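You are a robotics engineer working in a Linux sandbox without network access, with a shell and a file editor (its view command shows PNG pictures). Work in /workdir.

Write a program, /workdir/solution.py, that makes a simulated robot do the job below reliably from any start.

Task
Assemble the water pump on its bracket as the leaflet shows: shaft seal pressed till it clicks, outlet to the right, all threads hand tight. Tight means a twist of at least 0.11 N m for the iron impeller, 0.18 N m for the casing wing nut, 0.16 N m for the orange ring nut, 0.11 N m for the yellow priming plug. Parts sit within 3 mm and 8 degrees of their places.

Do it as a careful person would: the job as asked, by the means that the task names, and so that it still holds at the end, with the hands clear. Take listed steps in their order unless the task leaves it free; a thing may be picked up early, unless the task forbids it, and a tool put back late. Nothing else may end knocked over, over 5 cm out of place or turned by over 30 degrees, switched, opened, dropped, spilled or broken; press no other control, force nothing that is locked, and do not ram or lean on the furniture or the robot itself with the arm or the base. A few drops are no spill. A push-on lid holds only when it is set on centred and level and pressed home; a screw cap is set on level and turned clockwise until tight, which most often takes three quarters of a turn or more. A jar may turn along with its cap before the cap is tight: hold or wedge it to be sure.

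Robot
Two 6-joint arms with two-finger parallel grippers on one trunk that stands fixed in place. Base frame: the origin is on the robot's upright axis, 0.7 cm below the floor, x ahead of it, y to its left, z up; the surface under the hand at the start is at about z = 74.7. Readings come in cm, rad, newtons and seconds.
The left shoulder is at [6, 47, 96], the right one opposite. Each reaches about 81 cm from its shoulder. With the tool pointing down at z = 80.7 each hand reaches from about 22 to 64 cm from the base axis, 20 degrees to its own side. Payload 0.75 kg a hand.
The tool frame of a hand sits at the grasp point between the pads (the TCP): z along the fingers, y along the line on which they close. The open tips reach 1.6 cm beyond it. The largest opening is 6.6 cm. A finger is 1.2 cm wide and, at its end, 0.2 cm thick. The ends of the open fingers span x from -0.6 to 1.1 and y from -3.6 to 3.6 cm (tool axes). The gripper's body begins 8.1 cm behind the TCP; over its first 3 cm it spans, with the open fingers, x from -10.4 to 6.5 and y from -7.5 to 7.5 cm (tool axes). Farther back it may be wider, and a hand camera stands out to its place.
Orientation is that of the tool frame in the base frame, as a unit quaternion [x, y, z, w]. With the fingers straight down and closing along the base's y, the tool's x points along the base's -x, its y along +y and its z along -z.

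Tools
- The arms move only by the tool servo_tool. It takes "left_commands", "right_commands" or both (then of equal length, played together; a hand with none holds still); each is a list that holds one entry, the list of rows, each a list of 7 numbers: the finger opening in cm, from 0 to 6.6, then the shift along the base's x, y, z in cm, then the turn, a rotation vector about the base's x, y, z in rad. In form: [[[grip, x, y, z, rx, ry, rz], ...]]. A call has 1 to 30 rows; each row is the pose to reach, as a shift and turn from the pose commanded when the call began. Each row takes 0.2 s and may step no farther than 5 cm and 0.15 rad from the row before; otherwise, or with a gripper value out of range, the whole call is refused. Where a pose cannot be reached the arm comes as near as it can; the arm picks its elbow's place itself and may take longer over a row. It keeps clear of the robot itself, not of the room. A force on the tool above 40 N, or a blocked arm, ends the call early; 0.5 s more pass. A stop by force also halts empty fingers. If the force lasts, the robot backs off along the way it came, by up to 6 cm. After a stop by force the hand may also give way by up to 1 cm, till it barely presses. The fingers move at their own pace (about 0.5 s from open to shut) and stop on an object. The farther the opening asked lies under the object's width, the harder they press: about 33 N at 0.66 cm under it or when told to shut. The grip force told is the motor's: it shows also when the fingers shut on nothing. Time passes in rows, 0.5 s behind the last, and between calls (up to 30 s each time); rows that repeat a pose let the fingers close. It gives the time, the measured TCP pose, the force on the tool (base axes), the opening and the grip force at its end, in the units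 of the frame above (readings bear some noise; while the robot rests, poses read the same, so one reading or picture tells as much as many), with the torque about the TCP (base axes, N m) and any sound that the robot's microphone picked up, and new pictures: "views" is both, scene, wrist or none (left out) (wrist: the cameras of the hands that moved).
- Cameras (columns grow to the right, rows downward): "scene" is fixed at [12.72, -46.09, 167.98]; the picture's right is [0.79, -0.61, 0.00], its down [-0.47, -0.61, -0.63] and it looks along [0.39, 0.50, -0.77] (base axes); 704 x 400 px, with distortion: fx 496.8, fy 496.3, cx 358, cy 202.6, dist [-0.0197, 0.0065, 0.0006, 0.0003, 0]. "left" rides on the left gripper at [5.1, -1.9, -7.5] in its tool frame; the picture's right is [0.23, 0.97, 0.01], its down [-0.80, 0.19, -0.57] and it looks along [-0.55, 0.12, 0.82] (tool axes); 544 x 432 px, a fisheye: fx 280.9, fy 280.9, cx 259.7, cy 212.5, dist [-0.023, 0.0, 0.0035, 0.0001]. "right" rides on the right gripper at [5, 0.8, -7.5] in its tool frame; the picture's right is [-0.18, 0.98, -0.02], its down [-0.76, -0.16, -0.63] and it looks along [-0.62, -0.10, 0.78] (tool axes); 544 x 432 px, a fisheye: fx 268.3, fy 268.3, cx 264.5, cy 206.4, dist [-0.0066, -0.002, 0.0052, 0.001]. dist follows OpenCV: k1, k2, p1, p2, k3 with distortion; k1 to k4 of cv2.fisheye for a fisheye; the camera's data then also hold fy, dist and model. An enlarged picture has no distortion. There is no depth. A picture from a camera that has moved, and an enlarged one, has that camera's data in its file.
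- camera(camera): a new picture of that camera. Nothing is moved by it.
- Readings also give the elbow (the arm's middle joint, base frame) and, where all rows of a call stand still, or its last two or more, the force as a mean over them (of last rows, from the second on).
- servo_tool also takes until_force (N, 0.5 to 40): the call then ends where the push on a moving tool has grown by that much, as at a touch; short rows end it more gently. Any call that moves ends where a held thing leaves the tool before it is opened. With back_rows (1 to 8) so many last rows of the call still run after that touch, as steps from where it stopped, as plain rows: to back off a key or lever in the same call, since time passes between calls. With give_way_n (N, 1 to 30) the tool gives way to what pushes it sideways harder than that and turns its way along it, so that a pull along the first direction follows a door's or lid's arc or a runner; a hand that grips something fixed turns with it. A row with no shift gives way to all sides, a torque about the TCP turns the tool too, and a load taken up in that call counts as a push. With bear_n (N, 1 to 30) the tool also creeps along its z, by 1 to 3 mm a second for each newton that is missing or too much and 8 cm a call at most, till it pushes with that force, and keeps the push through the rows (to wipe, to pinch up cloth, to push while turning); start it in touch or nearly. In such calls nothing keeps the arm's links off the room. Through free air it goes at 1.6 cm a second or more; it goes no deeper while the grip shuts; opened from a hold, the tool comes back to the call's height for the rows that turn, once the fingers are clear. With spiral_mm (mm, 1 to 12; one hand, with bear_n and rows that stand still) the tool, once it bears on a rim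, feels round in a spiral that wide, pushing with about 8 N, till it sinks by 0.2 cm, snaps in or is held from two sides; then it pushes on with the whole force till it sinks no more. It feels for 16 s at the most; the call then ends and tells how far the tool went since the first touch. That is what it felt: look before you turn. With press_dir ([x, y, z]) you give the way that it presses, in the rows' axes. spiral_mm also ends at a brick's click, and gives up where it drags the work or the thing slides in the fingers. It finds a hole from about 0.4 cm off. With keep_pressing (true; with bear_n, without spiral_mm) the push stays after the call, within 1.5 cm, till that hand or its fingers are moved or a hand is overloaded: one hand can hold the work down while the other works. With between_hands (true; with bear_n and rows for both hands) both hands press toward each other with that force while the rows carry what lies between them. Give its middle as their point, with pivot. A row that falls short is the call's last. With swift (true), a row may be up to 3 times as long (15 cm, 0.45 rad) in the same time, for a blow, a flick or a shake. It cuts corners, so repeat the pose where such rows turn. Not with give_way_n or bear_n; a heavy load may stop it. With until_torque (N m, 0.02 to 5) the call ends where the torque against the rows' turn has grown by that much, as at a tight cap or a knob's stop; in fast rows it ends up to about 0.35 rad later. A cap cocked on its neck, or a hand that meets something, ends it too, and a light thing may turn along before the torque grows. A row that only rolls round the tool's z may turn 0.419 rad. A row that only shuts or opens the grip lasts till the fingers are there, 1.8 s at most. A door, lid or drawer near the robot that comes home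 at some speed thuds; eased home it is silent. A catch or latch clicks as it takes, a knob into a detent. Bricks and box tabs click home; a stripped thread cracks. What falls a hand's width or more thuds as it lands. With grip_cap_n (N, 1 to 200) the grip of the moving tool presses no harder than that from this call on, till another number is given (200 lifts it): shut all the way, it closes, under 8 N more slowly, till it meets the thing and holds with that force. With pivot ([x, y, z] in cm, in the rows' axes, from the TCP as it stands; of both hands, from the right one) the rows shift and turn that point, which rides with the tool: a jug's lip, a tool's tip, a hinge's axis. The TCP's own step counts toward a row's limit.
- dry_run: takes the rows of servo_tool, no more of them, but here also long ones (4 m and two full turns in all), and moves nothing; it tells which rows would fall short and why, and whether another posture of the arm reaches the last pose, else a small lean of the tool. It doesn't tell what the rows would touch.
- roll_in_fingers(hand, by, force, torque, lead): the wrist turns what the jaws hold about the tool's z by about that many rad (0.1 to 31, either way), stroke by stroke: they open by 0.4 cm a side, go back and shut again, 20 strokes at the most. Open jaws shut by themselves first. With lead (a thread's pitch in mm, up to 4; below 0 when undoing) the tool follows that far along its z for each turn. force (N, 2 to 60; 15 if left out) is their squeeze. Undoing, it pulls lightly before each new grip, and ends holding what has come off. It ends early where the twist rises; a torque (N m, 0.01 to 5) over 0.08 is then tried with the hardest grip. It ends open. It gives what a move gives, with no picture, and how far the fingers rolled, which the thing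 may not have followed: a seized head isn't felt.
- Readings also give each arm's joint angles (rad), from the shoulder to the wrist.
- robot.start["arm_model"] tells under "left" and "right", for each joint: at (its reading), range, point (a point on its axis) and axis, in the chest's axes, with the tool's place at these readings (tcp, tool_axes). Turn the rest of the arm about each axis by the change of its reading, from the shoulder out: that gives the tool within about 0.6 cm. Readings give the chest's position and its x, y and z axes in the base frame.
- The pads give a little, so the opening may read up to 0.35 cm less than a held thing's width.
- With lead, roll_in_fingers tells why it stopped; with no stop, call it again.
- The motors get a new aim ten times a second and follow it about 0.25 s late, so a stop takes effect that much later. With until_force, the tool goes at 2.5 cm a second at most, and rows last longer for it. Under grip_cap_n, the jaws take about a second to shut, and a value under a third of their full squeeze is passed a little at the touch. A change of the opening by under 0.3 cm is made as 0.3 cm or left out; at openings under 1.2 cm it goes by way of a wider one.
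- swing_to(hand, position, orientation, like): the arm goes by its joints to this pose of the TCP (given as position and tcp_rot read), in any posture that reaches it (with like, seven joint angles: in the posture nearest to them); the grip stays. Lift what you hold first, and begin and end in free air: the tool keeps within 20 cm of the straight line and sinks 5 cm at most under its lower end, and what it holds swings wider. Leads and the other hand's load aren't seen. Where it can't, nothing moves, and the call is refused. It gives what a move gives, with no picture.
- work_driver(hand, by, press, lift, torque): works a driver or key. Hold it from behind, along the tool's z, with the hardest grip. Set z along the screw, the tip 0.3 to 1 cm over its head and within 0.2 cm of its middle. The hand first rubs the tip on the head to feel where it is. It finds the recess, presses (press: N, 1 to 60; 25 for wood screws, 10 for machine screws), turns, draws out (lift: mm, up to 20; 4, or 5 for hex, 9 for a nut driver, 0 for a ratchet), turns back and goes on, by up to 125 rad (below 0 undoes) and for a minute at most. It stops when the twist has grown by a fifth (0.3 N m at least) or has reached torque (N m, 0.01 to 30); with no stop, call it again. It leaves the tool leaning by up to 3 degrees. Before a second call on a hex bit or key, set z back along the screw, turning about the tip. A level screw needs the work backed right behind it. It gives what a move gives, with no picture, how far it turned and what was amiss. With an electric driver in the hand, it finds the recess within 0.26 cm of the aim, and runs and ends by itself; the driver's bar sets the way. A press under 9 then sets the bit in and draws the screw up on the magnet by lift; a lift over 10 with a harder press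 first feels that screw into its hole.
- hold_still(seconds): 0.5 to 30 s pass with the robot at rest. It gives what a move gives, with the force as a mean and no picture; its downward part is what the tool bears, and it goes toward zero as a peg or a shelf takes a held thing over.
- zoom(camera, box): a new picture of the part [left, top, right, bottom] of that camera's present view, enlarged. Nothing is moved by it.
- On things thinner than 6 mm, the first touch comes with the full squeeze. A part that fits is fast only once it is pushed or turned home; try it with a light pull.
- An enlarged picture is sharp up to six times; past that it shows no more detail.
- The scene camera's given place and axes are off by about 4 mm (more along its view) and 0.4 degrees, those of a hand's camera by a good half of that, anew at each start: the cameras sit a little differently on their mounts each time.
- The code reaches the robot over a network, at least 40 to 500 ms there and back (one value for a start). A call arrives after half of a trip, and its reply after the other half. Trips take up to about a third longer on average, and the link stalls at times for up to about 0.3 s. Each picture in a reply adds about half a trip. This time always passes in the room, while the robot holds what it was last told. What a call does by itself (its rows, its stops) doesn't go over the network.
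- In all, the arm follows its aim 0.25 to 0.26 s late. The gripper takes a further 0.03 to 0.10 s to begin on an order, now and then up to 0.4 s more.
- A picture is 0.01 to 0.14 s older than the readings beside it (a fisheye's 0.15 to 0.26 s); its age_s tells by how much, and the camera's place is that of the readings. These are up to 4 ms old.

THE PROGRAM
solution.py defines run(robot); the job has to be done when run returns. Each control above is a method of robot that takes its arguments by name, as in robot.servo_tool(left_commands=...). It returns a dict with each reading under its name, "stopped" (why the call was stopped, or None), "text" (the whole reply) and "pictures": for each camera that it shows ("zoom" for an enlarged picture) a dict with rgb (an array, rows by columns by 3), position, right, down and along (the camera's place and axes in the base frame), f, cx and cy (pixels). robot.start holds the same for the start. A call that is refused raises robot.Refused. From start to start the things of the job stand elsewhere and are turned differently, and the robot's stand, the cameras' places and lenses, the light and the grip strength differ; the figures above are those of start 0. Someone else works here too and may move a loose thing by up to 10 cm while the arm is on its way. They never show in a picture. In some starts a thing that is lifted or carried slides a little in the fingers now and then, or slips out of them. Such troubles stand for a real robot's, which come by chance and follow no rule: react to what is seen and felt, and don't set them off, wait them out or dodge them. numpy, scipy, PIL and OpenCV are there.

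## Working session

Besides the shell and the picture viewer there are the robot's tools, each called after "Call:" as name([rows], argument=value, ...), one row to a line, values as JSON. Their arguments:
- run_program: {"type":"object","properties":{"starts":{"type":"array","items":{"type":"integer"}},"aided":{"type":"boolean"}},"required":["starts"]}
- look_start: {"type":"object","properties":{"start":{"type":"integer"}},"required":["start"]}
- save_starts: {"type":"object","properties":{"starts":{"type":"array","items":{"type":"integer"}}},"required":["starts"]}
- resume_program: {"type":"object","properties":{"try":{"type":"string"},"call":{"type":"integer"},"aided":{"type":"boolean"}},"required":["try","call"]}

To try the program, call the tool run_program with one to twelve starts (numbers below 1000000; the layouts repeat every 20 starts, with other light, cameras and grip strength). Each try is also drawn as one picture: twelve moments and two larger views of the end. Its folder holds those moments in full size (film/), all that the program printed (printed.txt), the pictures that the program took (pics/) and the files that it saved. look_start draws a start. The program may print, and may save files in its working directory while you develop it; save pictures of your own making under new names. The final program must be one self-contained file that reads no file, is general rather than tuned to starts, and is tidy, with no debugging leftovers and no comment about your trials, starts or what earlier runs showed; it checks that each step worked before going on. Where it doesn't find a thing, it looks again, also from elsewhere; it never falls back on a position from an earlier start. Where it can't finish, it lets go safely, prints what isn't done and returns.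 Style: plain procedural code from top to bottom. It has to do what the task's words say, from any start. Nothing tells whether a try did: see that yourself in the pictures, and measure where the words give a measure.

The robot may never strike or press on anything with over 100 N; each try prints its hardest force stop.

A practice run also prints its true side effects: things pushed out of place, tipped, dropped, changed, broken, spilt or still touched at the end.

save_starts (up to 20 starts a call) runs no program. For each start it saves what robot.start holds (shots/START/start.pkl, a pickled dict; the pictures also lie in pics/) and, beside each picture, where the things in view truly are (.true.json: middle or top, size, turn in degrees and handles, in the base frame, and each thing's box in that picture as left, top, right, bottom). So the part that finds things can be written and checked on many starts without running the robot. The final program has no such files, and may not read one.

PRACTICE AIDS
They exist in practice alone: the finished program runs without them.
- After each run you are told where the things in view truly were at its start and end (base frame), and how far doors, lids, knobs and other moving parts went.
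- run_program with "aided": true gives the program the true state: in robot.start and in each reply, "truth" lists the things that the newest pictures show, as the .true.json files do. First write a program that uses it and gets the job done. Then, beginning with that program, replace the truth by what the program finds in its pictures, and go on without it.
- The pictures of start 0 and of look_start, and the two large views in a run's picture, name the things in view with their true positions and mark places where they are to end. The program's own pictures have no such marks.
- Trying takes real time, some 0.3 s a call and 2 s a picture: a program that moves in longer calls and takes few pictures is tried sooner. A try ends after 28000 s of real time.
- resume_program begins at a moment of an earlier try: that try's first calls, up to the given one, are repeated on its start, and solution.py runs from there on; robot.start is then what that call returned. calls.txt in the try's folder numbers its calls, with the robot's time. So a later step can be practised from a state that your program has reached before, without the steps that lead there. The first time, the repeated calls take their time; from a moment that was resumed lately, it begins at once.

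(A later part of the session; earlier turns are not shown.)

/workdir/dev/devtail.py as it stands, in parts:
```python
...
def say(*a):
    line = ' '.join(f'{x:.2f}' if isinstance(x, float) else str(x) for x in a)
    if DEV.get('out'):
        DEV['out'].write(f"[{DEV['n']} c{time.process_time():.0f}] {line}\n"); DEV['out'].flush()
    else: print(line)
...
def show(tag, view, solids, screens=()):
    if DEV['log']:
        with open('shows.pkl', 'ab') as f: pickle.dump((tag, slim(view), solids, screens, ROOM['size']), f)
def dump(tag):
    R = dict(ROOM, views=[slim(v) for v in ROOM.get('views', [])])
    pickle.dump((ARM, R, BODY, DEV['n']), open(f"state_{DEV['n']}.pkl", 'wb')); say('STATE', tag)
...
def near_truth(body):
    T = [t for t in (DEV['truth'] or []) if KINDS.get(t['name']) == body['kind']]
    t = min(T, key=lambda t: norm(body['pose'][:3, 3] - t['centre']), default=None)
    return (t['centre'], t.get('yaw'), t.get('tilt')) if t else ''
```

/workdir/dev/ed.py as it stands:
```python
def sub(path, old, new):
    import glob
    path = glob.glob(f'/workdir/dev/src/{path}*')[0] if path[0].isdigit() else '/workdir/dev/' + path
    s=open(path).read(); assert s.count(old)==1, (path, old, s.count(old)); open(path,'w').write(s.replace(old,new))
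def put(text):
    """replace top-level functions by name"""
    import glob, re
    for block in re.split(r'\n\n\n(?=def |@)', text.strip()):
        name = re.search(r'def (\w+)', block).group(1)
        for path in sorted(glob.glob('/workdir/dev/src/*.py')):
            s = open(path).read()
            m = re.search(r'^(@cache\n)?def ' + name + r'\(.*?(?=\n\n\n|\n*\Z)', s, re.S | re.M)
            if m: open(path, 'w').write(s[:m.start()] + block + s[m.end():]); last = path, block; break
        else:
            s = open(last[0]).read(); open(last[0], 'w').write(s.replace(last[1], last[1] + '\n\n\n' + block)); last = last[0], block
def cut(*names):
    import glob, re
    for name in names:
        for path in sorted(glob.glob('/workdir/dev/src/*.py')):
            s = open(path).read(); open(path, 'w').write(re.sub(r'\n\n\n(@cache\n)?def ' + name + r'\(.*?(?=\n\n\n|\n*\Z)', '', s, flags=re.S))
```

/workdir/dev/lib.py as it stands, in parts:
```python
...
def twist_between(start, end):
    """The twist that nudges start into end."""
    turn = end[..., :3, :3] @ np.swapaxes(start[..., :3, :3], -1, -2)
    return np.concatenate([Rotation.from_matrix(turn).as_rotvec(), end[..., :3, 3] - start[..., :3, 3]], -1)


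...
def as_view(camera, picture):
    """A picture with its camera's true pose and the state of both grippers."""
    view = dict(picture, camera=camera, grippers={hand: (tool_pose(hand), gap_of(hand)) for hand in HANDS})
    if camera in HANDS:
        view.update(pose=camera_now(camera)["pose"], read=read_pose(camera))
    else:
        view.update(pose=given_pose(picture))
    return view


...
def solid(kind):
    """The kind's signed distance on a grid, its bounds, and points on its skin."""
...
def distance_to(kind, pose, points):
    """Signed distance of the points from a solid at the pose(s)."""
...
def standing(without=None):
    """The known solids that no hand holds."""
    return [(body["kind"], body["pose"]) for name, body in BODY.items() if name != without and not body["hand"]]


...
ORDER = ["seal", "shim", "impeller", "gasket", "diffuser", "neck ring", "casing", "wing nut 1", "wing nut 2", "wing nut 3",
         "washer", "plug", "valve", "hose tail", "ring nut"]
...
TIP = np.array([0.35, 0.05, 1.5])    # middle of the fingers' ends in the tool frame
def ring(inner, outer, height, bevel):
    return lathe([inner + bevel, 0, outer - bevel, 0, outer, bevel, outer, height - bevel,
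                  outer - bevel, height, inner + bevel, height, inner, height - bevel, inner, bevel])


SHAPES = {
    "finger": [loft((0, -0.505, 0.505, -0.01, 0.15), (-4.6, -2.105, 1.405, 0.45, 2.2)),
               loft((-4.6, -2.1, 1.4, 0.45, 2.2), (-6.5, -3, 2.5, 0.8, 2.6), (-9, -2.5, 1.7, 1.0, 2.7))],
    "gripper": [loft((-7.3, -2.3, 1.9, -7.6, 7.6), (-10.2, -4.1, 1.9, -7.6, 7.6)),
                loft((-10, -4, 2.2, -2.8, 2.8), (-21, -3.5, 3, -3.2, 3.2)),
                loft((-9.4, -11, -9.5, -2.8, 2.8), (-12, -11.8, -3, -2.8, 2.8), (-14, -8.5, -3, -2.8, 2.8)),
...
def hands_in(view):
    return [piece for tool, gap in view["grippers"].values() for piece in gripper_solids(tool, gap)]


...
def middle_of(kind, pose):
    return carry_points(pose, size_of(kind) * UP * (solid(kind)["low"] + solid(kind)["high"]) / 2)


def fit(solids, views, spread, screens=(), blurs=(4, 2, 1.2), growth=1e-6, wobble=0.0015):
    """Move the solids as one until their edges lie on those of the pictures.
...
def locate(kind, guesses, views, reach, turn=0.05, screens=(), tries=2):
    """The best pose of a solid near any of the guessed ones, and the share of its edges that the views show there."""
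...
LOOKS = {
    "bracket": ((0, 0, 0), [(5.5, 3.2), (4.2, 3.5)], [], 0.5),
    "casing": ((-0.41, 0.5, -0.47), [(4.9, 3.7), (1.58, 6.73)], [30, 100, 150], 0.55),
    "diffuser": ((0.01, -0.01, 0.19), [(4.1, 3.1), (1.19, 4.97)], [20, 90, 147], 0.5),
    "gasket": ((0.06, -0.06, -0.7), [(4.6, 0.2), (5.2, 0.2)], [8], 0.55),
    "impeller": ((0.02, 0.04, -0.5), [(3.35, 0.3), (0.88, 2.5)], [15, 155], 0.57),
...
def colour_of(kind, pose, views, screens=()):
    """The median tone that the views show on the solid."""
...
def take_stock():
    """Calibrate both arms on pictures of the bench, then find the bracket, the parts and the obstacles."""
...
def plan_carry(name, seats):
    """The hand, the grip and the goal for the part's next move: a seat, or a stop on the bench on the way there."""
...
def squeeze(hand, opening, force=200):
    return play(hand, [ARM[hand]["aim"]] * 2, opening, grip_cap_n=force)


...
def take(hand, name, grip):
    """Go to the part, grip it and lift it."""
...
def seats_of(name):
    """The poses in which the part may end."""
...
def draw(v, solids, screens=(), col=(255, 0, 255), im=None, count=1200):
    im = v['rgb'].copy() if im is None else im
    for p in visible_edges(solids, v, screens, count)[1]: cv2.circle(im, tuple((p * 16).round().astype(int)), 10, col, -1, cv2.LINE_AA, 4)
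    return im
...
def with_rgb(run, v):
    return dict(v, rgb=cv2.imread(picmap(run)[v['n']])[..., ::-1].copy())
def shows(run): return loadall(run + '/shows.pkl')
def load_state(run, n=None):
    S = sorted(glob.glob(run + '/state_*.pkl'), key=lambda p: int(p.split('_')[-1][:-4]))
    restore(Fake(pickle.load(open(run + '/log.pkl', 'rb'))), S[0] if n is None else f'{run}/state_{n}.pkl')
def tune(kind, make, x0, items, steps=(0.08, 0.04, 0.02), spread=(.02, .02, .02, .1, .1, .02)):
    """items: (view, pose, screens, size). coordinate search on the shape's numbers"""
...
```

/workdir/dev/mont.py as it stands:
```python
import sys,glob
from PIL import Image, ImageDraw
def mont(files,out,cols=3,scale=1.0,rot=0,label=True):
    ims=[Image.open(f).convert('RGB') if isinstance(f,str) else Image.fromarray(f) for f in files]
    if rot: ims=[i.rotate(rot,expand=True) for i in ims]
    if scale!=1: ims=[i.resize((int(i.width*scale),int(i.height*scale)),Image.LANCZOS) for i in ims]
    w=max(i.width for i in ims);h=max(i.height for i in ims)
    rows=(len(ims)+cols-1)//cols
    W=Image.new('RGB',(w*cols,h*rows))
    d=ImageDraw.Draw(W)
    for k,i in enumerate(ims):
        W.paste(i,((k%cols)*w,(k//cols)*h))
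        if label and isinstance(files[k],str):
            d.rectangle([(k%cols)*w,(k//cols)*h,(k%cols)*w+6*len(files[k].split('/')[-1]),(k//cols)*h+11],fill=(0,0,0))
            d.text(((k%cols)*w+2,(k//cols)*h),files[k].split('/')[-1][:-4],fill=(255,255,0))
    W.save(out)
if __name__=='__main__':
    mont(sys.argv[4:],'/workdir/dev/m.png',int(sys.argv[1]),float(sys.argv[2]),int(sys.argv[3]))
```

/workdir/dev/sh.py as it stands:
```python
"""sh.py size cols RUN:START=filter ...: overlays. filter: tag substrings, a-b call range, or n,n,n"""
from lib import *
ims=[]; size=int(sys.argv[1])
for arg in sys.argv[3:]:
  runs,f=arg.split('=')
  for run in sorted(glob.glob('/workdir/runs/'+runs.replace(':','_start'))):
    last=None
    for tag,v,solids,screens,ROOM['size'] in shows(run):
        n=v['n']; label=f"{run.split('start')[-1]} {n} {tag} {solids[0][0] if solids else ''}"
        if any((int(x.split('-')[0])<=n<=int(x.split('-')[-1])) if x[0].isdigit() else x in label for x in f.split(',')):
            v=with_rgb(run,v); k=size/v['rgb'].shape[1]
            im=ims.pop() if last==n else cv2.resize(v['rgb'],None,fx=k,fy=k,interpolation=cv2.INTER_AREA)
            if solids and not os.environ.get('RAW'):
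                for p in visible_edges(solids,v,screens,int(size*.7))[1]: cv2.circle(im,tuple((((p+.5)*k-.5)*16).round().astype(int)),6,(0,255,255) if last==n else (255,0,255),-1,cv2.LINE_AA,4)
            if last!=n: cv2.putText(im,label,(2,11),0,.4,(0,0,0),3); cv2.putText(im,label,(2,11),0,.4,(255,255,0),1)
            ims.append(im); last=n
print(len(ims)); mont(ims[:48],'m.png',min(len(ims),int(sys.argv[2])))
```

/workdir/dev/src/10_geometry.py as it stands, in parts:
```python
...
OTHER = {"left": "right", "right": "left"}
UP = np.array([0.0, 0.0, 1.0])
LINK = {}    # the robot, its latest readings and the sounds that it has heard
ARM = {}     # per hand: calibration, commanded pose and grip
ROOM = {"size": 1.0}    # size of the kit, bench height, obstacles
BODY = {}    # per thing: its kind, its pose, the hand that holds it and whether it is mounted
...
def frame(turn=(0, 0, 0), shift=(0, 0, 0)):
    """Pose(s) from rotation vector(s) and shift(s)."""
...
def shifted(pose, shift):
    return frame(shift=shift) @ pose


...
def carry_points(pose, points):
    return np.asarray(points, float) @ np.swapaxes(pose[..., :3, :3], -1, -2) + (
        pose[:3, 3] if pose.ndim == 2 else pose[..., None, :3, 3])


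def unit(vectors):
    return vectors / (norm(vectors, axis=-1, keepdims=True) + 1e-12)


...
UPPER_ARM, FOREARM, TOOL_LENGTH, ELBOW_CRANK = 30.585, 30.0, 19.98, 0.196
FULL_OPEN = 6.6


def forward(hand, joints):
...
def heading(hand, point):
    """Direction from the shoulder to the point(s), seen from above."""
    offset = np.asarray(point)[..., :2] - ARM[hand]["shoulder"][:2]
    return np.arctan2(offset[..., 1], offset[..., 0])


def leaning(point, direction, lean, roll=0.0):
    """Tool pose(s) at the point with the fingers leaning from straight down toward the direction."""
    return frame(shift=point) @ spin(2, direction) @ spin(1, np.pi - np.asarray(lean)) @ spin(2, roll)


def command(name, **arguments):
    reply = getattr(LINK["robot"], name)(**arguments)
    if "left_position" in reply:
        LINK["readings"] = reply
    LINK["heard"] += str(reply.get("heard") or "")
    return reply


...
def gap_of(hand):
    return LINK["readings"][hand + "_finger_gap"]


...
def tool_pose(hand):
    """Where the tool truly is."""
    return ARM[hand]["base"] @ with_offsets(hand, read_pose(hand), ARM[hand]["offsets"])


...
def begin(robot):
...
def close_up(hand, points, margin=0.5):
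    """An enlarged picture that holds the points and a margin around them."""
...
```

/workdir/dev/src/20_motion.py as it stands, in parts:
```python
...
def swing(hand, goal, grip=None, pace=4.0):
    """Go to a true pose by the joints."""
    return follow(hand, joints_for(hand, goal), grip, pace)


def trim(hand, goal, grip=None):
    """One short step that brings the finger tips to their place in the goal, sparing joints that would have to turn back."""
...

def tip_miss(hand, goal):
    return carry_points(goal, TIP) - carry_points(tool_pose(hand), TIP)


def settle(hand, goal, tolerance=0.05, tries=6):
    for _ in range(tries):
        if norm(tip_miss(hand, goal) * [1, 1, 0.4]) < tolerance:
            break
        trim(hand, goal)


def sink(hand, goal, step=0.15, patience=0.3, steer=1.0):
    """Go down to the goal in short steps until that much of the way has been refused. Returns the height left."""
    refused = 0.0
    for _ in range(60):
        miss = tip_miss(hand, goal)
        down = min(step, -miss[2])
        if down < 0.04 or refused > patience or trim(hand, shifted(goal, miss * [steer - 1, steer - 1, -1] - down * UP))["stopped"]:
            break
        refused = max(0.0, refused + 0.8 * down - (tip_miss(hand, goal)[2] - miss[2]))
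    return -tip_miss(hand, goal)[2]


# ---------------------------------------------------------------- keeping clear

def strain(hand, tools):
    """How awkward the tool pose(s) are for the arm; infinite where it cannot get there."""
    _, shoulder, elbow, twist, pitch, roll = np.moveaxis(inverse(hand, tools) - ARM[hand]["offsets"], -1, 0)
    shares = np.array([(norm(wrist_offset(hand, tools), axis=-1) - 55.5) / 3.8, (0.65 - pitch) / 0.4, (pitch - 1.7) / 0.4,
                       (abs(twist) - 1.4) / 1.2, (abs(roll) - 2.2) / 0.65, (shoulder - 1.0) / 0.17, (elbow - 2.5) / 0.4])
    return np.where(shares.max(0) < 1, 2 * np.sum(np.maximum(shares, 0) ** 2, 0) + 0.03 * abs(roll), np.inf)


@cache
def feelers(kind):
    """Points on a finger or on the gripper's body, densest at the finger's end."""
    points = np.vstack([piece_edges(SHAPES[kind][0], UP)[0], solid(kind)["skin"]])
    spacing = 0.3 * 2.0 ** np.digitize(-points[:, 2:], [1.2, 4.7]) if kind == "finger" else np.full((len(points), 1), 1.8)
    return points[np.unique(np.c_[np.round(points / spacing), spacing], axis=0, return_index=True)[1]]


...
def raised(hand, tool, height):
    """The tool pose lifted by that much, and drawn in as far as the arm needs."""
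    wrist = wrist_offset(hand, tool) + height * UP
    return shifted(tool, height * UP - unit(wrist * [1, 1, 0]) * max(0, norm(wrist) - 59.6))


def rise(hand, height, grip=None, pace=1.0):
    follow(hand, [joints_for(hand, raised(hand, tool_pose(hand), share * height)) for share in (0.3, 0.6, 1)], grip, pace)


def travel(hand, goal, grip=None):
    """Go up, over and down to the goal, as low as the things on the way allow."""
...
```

```bash
cd /workdir/dev; cat > t.py <<'E'
from ed import *
put('''
def tip_miss(hand, goal):
    return carry_points(goal, TIP) - carry_points(tool_pose(hand), TIP)


def bearing(hand):
    """Whether the motors tell more of an upward push on the tool than friction alone would."""
    return LINK["readings"][hand + "_contact_force"][2] > 7.5


def sink(hand, goal, step=0.15, steer=1.0, patience=0.1):
    """Go down to the goal in short steps, slower while off centre, or until the tool bears on something. Returns the height left."""
    refused = 0.0
    for _ in range(70):
        miss = tip_miss(hand, goal)
        if miss[2] > -0.04 or refused > (patience if bearing(hand) else 2.0):
            break
        down = min(-miss[2], np.clip(1.7 * step - 1.2 * steer * norm(miss[:2]), step / 4, step))
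        if trim(hand, shifted(goal, miss * [steer - 1, steer - 1, -1] - down * UP))["stopped"]:
            break
        refused = max(0.0, refused + 0.8 * down - (tip_miss(hand, goal)[2] - miss[2]))
    return -tip_miss(hand, goal)[2]


def room_at(points, without=None, most=3.0):
    """Distance of each point from the nearest thing or the robot's own platform, the bench aside."""
    room = np.minimum(ROOM["obstacles"].query(points, distance_upper_bound=most)[0],
                      np.max(points[..., ::2] - PLATFORM, axis=-1).clip(max=most))
    for kind, pose in standing(without):
        near = norm(points - middle_of(kind, pose), axis=-1) < 0.6 * norm(solid(kind)["high"] - solid(kind)["low"]) + most
        if near.any():
            room[near] = np.minimum(room[near], distance_to(kind, pose, points[near]))
    return room


def colour_misfit(kind, tones, near=False):
    """How far the tones are from the kind's own, which is deeper and darker close under the hand."""
    colour = np.float32(LOOKS[kind][0]) * np.float32([1 + near / 4, 1 + near / 4, 1]) - np.float32([0, 0, near / 3])
    spread = np.float32([0.06, 0.2 if kind in ("shim", "wing nut") else 0.08, 0.2]) + 0.2 * abs(colour)
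    return np.sum(((tones - colour) / spread) ** 2, -1)


def recognise(kind, guesses, views, reach, screens, turn=0.2, tries=2):
    """The best pose near the guesses, and how much better than a doubtful likeness the thing there is (in shape and colour)."""
    pose, support = locate(kind, guesses, views, reach, turn, screens, tries)
    near = views[0].get("model") != "fisheye"
    return pose, support - LOOKS[kind][3] - 0.01 * colour_misfit(kind, colour_of(kind, pose, views, screens * near), near)
''')
sub('10','FULL_OPEN = 6.6\n','FULL_OPEN = 6.6\nPLATFORM = np.array([19.5, 85.0])    # x of the front and z of the top of what the arms stand on\n')
E
python3 t.py
cat > e9.py <<'E'
def pic(tag, hand, point, r):
    show(tag, close_up(hand, point, r), [])
def experiment(robot):
    begin(robot)
    ORDER[:] = ['casing', 'diffuser', 'gasket']
    take_stock(); dump('stock')
    name = 'gasket'; body = BODY[name]
    hand, grip, seat, final = plan_carry(name, seats_of(name))
    global watch
    _watch = watch
    watch = lambda *a: None
    take(hand, name, grip)
    other = OTHER[hand]
    def both(tag):
        c = (tool_pose(hand) @ body['held'])[:3, 3]
        say(tag, c - seat[:3, 3], LINK['readings'][hand + '_contact_force'], gap_of(hand))
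        pic(tag, hand, c, 7)
        if tag != 'lifted': pic(tag, other, c, 7.5)
        say(near_truth(dict(body, pose=tool_pose(hand))))
    both('lifted')
    rise(hand, 6); both('lifted')
    tool = seat @ inv(body['held'])
    travel(hand, raised(hand, tool, 9))
    p = seat[:3, 3] + 3 * UP; a = heading(other, p)
    swing(other, leaning(p, a, 0.75) @ frame(shift=-ARM[other]['mount'][:3, 3] - 30 * unit(np.array([-0.15, 0, 1]))))
    command('hold_still', seconds=1); both('h9')
    for h in (5, 3, 1.5, 0.7, 0.0):
        sink(hand, shifted(tool, h * UP), 0.6); settle(hand, shifted(tool, h * UP), 0.08, 4 * (h > 0)); both(f'h{h}')
    for g in (1.3, 2.2):
        squeeze(hand, g); both(f'open{g}')
    rise(hand, 4); body['held'] = inv(tool_pose(hand)) @ seat; both('up')
E
./b e9
```

```text
(no output)
```

Call:
run_program(starts=[0,2,5], aided=true)

```text
start 0: the program ran to its end; ended at 324 s after 227 calls; force stops 0; side effects: none; picture: runs/019_start0/film.png
truly, at the start (base frame, cm): brass shim middle [49.9, -13.3, 76.5], turned -85.0 degrees; cream diffuser middle [32.5, 10.5, 77.1], turned -14.0 degrees; red neck ring middle [24.3, 22.1, 75.0]; large casing gasket middle [59.7, -16.6, 76.6], turned -84.0 degrees; blue pump casing middle [57.8, 22.4, 78.0], turned -81.0 degrees; check valve middle [66.8, -36.0, 75.8], turned 68.0 degrees; grey hose tail middle [55.2, 40.3, 76.9], turned -66.0 degrees; green plug washer middle [46.4, -20.4, 75.8], turned -61.0 degrees; shaft seal middle [61.8, -25.5, 76.2], turned 6.0 degrees; iron impeller middle [42.5, 22.3, 76.0], turned -14.0 degrees; casing wing nut middle [36.0, -6.1, 75.4], turned 39.0 degrees; casing wing nut middle [38.0, -1.1, 75.4], turned 82.0 degrees; casing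 wing nut middle [37.4, -15.2, 75.4], turned 139.0 degrees; orange ring nut middle [39.5, 36.5, 75.7], turned 112.0 degrees; yellow priming plug middle [73.9, -21.5, 75.8], turned -130.0 degrees; yellow tee spanner middle [54.2, -37.1, 79.9], turned 8.0 degrees
truly, at the end (base frame, cm): brass shim middle [49.9, -13.3, 76.5], turned -85.0 degrees; cream diffuser middle [32.5, 10.5, 77.1], turned -14.0 degrees; red neck ring middle [24.3, 22.1, 75.0]; large casing gasket middle [48.6, 2.0, 78.0], turned -105.0 degrees; blue pump casing middle [57.8, 22.4, 78.0], turned -81.0 degrees; check valve middle [66.8, -36.0, 75.8], turned 68.0 degrees; grey hose tail middle [55.2, 40.3, 76.9], turned -66.0 degrees; green plug washer middle [46.4, -20.4, 75.8], turned -61.0 degrees; shaft seal middle [61.8, -25.5, 76.2], turned 6.0 degrees; iron impeller middle [42.5, 22.3, 76.0], turned -14.0 degrees; casing wing nut middle [36.0, -6.1, 75.4], turned 39.0 degrees; casing wing nut middle [38.0, -1.1, 75.4], turned 82.0 degrees; casing wing nut middle [37.4, -15.2, 75.4], turned 139.0 degrees; orange ring nut middle [39.5, 36.5, 75.7], turned 112.0 degrees; yellow priming plug middle [73.9, -21.5, 75.8], turned -130.0 degrees; water pump leaflet middle [76.4, 13.8, 88.3], turned -84.0 degrees
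real 442 cpu 39 pics 75 mem 330

start 2: the program ran to its end; ended at 327 s after 221 calls; force stops 0; side effects: none; picture: runs/019_start2/film.png
truly, at the start (base frame, cm): brass shim middle [49.1, -24.9, 75.4], turned -90.0 degrees; cream diffuser middle [37.1, -5.7, 76.0], turned -147.0 degrees; red neck ring middle [45.8, 14.6, 73.8]; large casing gasket middle [58.7, -28.6, 75.5], turned -96.0 degrees; blue pump casing middle [62.1, 6.1, 76.9], turned -91.0 degrees; check valve middle [34.2, -24.5, 74.6], turned 8.0 degrees; grey hose tail middle [50.2, 4.7, 75.7], turned 58.0 degrees; green plug washer middle [43.5, -27.5, 74.6], turned -59.0 degrees; shaft seal middle [72.3, -39.0, 74.1], turned 171.0 degrees; iron impeller middle [67.4, 19.2, 74.8], turned -81.0 degrees; casing wing nut middle [37.1, 5.8, 74.3], turned -21.0 degrees; casing wing nut middle [29.5, -40.9, 74.3], turned -7.0 degrees; casing wing nut middle [43.7, -15.8, 74.4], turned 75.0 degrees; orange ring nut middle [45.6, 36.9, 74.6], turned 33.0 degrees; yellow priming plug middle [63.8, -18.3, 74.6], turned 150.0 degrees; yellow tee spanner middle [47.4, -47.7, 78.7], turned -6.0 degrees
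truly, at the end (base frame, cm): brass shim middle [49.1, -24.9, 75.4], turned -90.0 degrees; cream diffuser middle [37.1, -5.7, 76.0], turned -147.0 degrees; red neck ring middle [45.8, 14.6, 73.8]; large casing gasket middle [51.5, -8.3, 77.2], turned -132.0 degrees; blue pump casing middle [62.1, 6.1, 76.9], turned -91.0 degrees; check valve middle [34.2, -24.5, 74.6], turned 8.0 degrees; grey hose tail middle [50.2, 4.7, 75.7], turned 58.0 degrees; green plug washer middle [43.5, -27.5, 74.6], turned -59.0 degrees; shaft seal middle [72.3, -39.0, 74.1], turned 171.0 degrees; iron impeller middle [67.4, 19.2, 74.8], turned -81.0 degrees; casing wing nut middle [37.1, 5.8, 74.3], turned -21.0 degrees; casing wing nut middle [29.5, -40.9, 74.3], turned -7.0 degrees; casing wing nut middle [43.7, -15.8, 74.4], turned 75.0 degrees; yellow priming plug middle [63.8, -18.3, 74.6], turned 150.0 degrees; water pump leaflet middle [79.8, -14.0, 86.6], turned -91.0 degrees; yellow tee spanner middle [47.4, -47.7, 78.7], turned -6.0 degrees
real 441 cpu 39 pics 75 mem 324

start 5: the program ran to its end; ended at 331 s after 224 calls; force stops 0; side effects: none; picture: runs/019_start5/film.png
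truly, at the start (base frame, cm): brass shim middle [51.7, -24.3, 74.2], turned -88.0 degrees; cream diffuser middle [33.6, 28.3, 75.6], turned 178.0 degrees; red neck ring middle [63.8, -12.7, 73.5]; large casing gasket middle [60.0, -26.7, 75.1], turned -84.0 degrees; blue pump casing middle [45.9, 5.1, 76.5], turned -42.0 degrees; check valve middle [37.2, -11.4, 74.3], turned -145.0 degrees; grey hose tail middle [43.9, 20.4, 75.3], turned 86.0 degrees; green plug washer middle [48.5, -33.9, 74.2], turned -98.0 degrees; shaft seal middle [68.7, -41.8, 73.8], turned -81.0 degrees; iron impeller middle [60.8, 27.9, 74.5], turned -176.0 degrees; casing wing nut middle [29.8, -13.1, 73.9], turned -50.0 degrees; casing wing nut middle [68.9, -29.7, 73.9], turned 66.0 degrees; casing wing nut middle [46.2, -26.0, 74.9], turned 15.0 degrees; orange ring nut middle [36.9, -3.5, 74.2], turned 85.0 degrees; yellow priming plug middle [58.8, -17.0, 74.3], turned 77.0 degrees; dowel sleeve middle [43.6, -68.3, 74.0], turned -60.0 degrees
truly, at the end (base frame, cm): brass shim middle [51.7, -24.3, 74.2], turned -88.0 degrees; cream diffuser middle [33.6, 28.3, 75.6], turned 178.0 degrees; red neck ring middle [63.8, -12.7, 73.5]; large casing gasket middle [48.9, -8.2, 76.7], turned -4.0 degrees; blue pump casing middle [45.9, 5.1, 76.5], turned -42.0 degrees; check valve middle [37.2, -11.4, 74.3], turned -145.0 degrees; grey hose tail middle [43.9, 20.4, 75.3], turned 86.0 degrees; green plug washer middle [48.5, -33.9, 74.2], turned -98.0 degrees; shaft seal middle [68.7, -41.8, 73.8], turned -81.0 degrees; iron impeller middle [60.8, 27.9, 74.5], turned -176.0 degrees; casing wing nut middle [29.8, -13.1, 73.9], turned -50.0 degrees; casing wing nut middle [68.9,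 -29.7, 73.9], turned 66.0 degrees; casing wing nut middle [46.2, -26.0, 74.9], turned 15.0 degrees; orange ring nut middle [36.9, -3.5, 74.2], turned 85.0 degrees; yellow priming plug middle [58.8, -17.0, 74.3], turned 77.0 degrees; water pump leaflet middle [80.3, -9.0, 85.5], turned -87.0 degrees
real 443 cpu 38 pics 75 mem 322
```

```bash
cd /workdir/dev; ./lg '019:*' 'plan|gap|at grip|^h|open|lifted' '' 110; RAW=1 python3 sh.py 280 5 '019:0=lifted,h9,h3,h1.5,h0,open,up'
```

```text
== 019_start0
155 plan gasket ('right', True, ([28.97, 28.65])) 24.87 
171 at grip -.08 [1.03 -.01 2.31]
172 gap .60 .59 32.90
173 lifted [11.63 -18.26 1.52] [12.8, 5.0, -6.5] .60
175 lifted [11.42 -18.26 7.4 ] [2.8, 1.2, -6.4] .60
179 h9 [.02 .18 9.1 ] [1.5, .9, 3.1] .60
191 h5 [.05 .01 4.83] [-5.1, -6.1, .9] .60
197 h3 [.01 -.04 2.88] [2.4, .6, 4.2] .60
202 h1.5 [-.01 .05 1.41] [-1.3, -1.2, 3.1] .60
213 h.7 [.02 .07 .78] [4.5, 6.7, 10.2] .60
216 h.0 [.03 .08 .79] [-1.5, .7, 14.2] .60
219 open1.3 [.19 -.08 .79] [-.9, .4, 12.7] 1.26
222 open2.2 [.24 -.3 .33] [-3.7, -3.0, 11.9] 2.16
== 019_start2
155 plan gasket ('right', True, ([22.87, 22.92])) 25.11 
165 at grip .19 [.23 .75 -.4 ]
166 gap .58 .59 32.70
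167 lifted [7.81 -20 1.31] [2.0, .4, -7.3] .58
169 lifted [7.75 -19.9 7.3 ] [2.2, 1.5, -6.7] .58
173 h9 [.24 -.24 9.15] [.9, .4, 4.3] .58
183 h5 [.07 .02 4.97] [.2, .1, 4.3] .58
193 h3 [-.01 .08 3.04] [-9.1, -8.5, .6] .58
201 h1.5 [.04 .02 1.46] [.8, -1.1, 2.2] .58
207 h.7 [.07 .02 .64] [1.1, 1.3, 2.0] .58
210 h.0 [-.05 .02 .48] [-3.7, -1.8, 8.1] .58
213 open1.3 [-.03 -.07 .19] [.9, .3, 4.0] 1.28
216 open2.2 [.02 -.11 .07] [-1.5, -1.2, 3.9] 2.18
== 019_start5
155 plan gasket ('right', True, ([23.11, 22.92])) 24.67 
171 at grip -.20 [2.01 1.63 3.54]
172 gap .60 .58 33.00
173 lifted [11.68 -18.22 1.34] [.4, .5, -7.7] .60
175 lifted [11.83 -18.17 7.38] [1.0, .3, -7.4] .60
179 h9 [.24 -.02 9.21] [2.1, 1.1, 4.1] .60
188 h5 [-.02 .01 5.04] [1.6, 1.1, 4.0] .60
195 h3 [0 -.03 2.88] [-5.6, -4.6, 2.5] .60
202 h1.5 [.06 0 1.46] [3.1, 1.2, 3.9] .60
210 h.7 [.03 .04 .89] [-7.2, -8.6, 16.9] .60
213 h.0 [.13 .1 .91] [-5.2, -6.5, 24.6] .60
216 open1.3 [.09 .14 .46] [-6.0, -5.4, 17.1] 1.50
219 open2.2 [-.12 .21 .44] [-5.8, -5.5, 19.2] 2.05
18
```

View /workdir/dev/m.png

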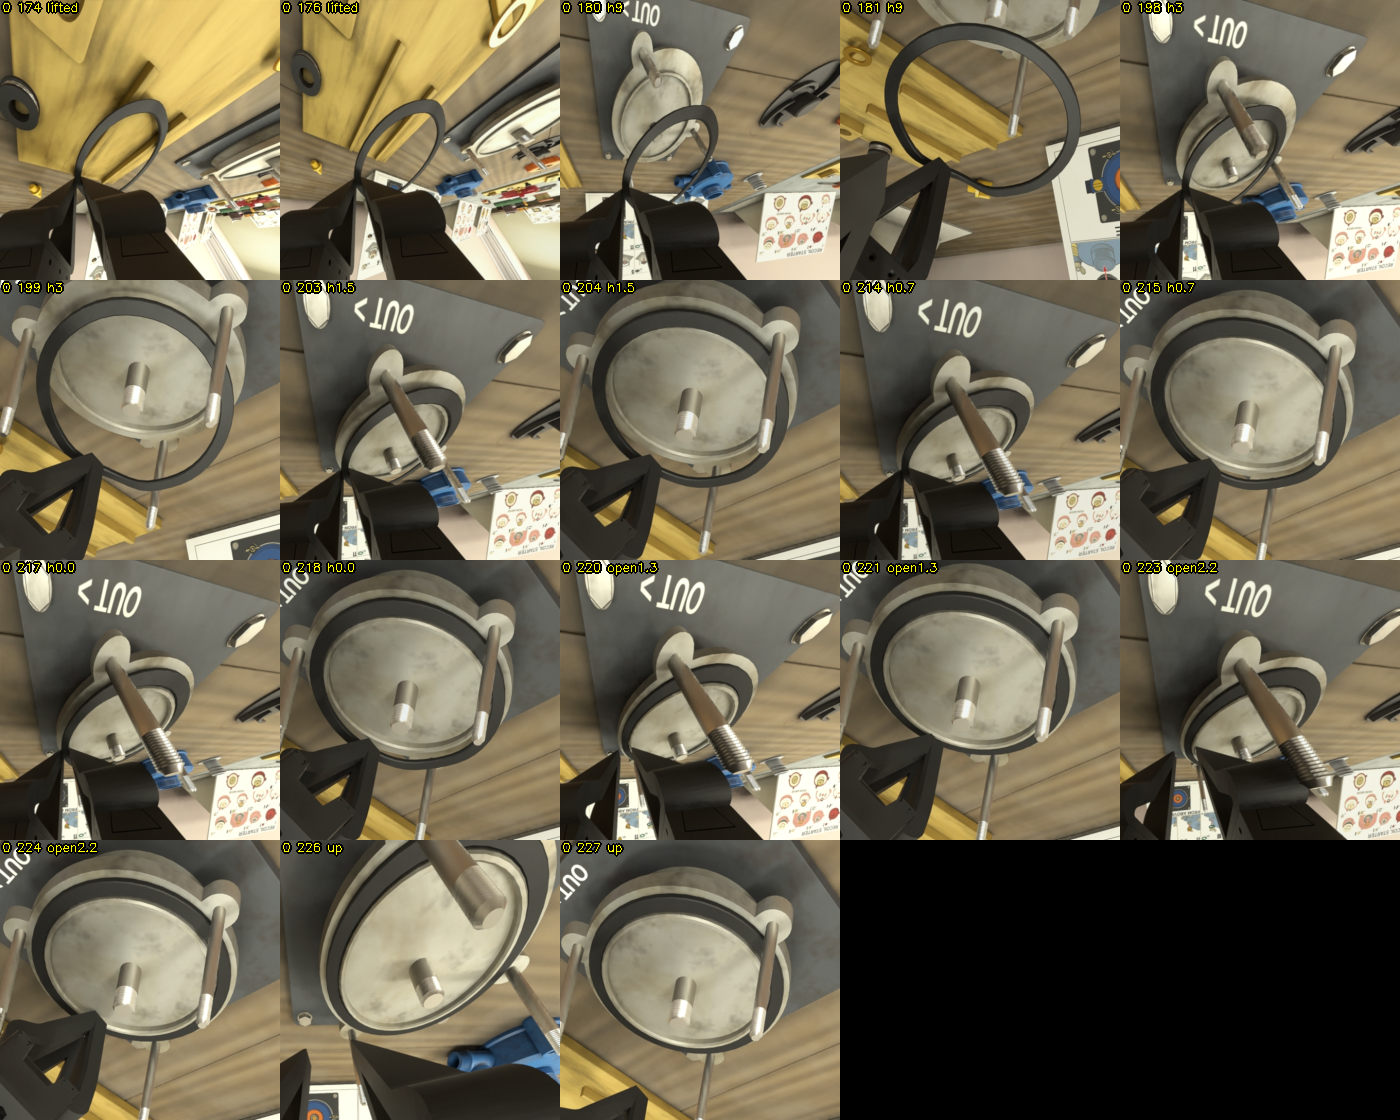

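```bash
cd /workdir/dev; RAW=1 python3 sh.py 330 4 '019:2=175,203,212,221' '019:5=181,204,215,224'; cat > t.py <<'E'
from lib import *
items=[]
for run in sorted(glob.glob('/workdir/runs/019_*')):
    load_state(run); S=[s for s in shows(run) if s[0]=='up']
    for tag,v,*_ in S:
        v=with_rgb(run,v); B=BODY['bracket']['pose']
        sway,sup,_=fit([('bracket',B)],[v],np.repeat([.003,.1],3),[('gasket',B)],(6,3,1.5)); B=sway@B
        p,l=recognise('gasket',B,[v],[.3,.3,.12],[('bracket',B)])
        print(run[-2:],v['n'],round(sup,2),twist_between(B,p)*[57,57,57,10,10,10],round(l,2))
        if v['camera']=='left': items.append((v,B,[('bracket',B)]+hands_in(v),ROOM['size']))
tune('gasket',lambda a,b,c:[ring(a,b,c,.05)],[4.55,5.23,.26],items,spread=(.001,.001,.001,.1,.1,.001))
E
python3 t.py
```

```text
8
t0 226 0.63 [ 0.07  0.29  0.2   0.32 -0.01  0.29] 0.1
t0 227 0.59 [ 0.3   0.97 -0.01  0.93 -0.33  0.29] 0.01
t2 220 0.58 [-1.72  3.22 -0.07  2.93  1.53  1.53] 0.12
t2 221 0.51 [ 0.41 -0.61 -0.13  3.97  0.07 -1.39] -0.1
t5 223 0.64 [-0.72  2.11 -0.14  1.54  0.79  1.72] 0.1
t5 224 0.6 [-0.68  2.79  0.02  1.13  0.8   2.51] 0.05
from 0.5777632209850273
gasket [4.43, 5.23, 0.18] 0.6098463326595923
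```

View /workdir/dev/m.png

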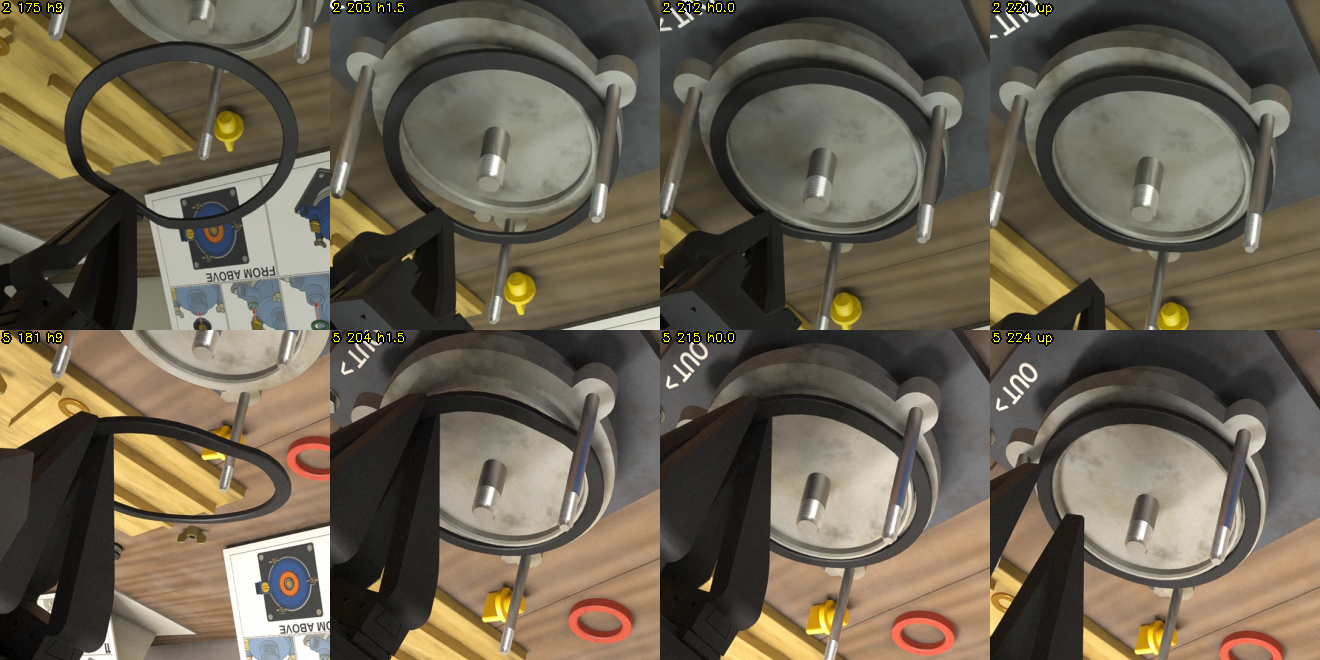

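```bash
cd /workdir/dev; cat > t.py <<'E'
from lib import *
SHAPES['gasket']=[ring(4.55,5.22,.28,.05)]
ims=[]
for run in sorted(glob.glob('/workdir/runs/019_*')):
    load_state(run); B=BODY['bracket']['pose']
    for tag in ('h3','h1.5','h0.7','h0.0','up'):
        V=[with_rgb(run,s[1]) for s in shows(run) if s[0]==tag]
        tool=V[0]['grippers'][V[0]['camera']][0]; g=carry_points(tool,TIP)-B[:3,3]; h=min(g[2]+.1,3.2)*(tag!='up'); u=unit(g*[1,1,0])
        drop=min(h,2.2); guess=frame(np.cross(u,UP)*drop/9.8,B[:3,3]+UP*(h-drop/2))
        for v in V:
            sway,sup,_=fit([('bracket',B)],[v],np.repeat([.003,.1],3),[('gasket',guess)],(6,3,1.5)); v['pose']=inv(sway)@v['pose']
        out=[]
        for W in (V[:1],V[1:],V):
            p,l=locate('gasket',guess,W,[.5,.5,.12],.02,[('bracket',B)]); out.append(f"{((p-guess)[:3,3]*10).round(1)} {l:.2f}")
        print(run[-2:],tag,round(g[2],2),*out)
        if tag in('h0.7',): ims+= [cv2.resize(draw(v,[('gasket',p)],[('bracket',B)],count=300),(400,400),interpolation=cv2.INTER_AREA) for v in V]
mont(ims[::2]+ims[1::2],'m.png',3)
E
python3 t.py
```

```text
t0 h3 2.87 [-0.7 -2.   0.3] 0.44 [ 3.9 -2.2 -1.4] 0.57 [ 3.4 -1.3 -0.8] 0.60
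t0 h1.5 1.36 [0.9 0.8 1.1] 0.64 [ 1.4 -0.5  0.1] 0.62 [0.9 0.8 1.4] 0.62
t0 h0.7 0.73 [-0.   0.1 -0.2] 0.64 [ 0.9 -0.1 -1.1] 0.58 [ 0.1  0.3 -0.3] 0.60
t0 h0.0 0.74 [-0.   0.1 -0.1] 0.64 [ 1.1 -0.3 -1.2] 0.57 [ 0.1  0.2 -0.2] 0.59
t0 up 4.21 [ 0.3 -0.  -0.1] 0.68 [ 0.3  0.1 -0.1] 0.63 [ 0.3  0.  -0.2] 0.66
t2 h3 3.31 [ 5.3 -0.5 -2.5] 0.67 [ 5.7 -1.2 -1.9] 0.58 [ 5.6 -0.8 -2. ] 0.62
t2 h1.5 1.71 [ 5.  -1.4 -1.2] 0.65 [ 3.9  1.8 -2.4] 0.49 [ 5.9 -0.9 -2.4] 0.59
t2 h0.7 0.9 [ 5.2 -0.1 -2.6] 0.62 [-4.8  0.4 -0.7] 0.44 [ 4.1  0.8 -2.4] 0.58
t2 h0.0 0.72 [ 4.4 -0.7 -1.7] 0.62 [-1.   4.7 -1.3] 0.43 [ 4.4 -0.2 -0.8] 0.50
t2 up 4.22 [ 3.8  1.8 -0.1] 0.70 [ 3.4  0.1 -0.7] 0.47 [2.8 1.1 1.6] 0.64
t5 h3 2.7 [-0.6 -0.9  3.8] 0.64 [ 3.9 -5.   1.1] 0.56 [ 3.4 -0.4  3.1] 0.44
t5 h1.5 1.25 [ 0.4 -0.4  0.8] 0.61 [ 0.5 -1.2  0.7] 0.59 [ 0.3 -0.4  1.3] 0.59
t5 h0.7 0.68 [ 0.2 -0.4  0.9] 0.67 [ 0.7 -1.5 -0.1] 0.64 [-0.1 -0.4  1.2] 0.66
t5 h0.0 0.68 [1.1 0.1 0.7] 0.67 [ 1.5 -0.   0.6] 0.65 [1.  0.2 1. ] 0.66
t5 up 4.23 [1.5 0.8 1.3] 0.67 [1.1 0.8 2.1] 0.65 [1.3 0.6 1.7] 0.66
```

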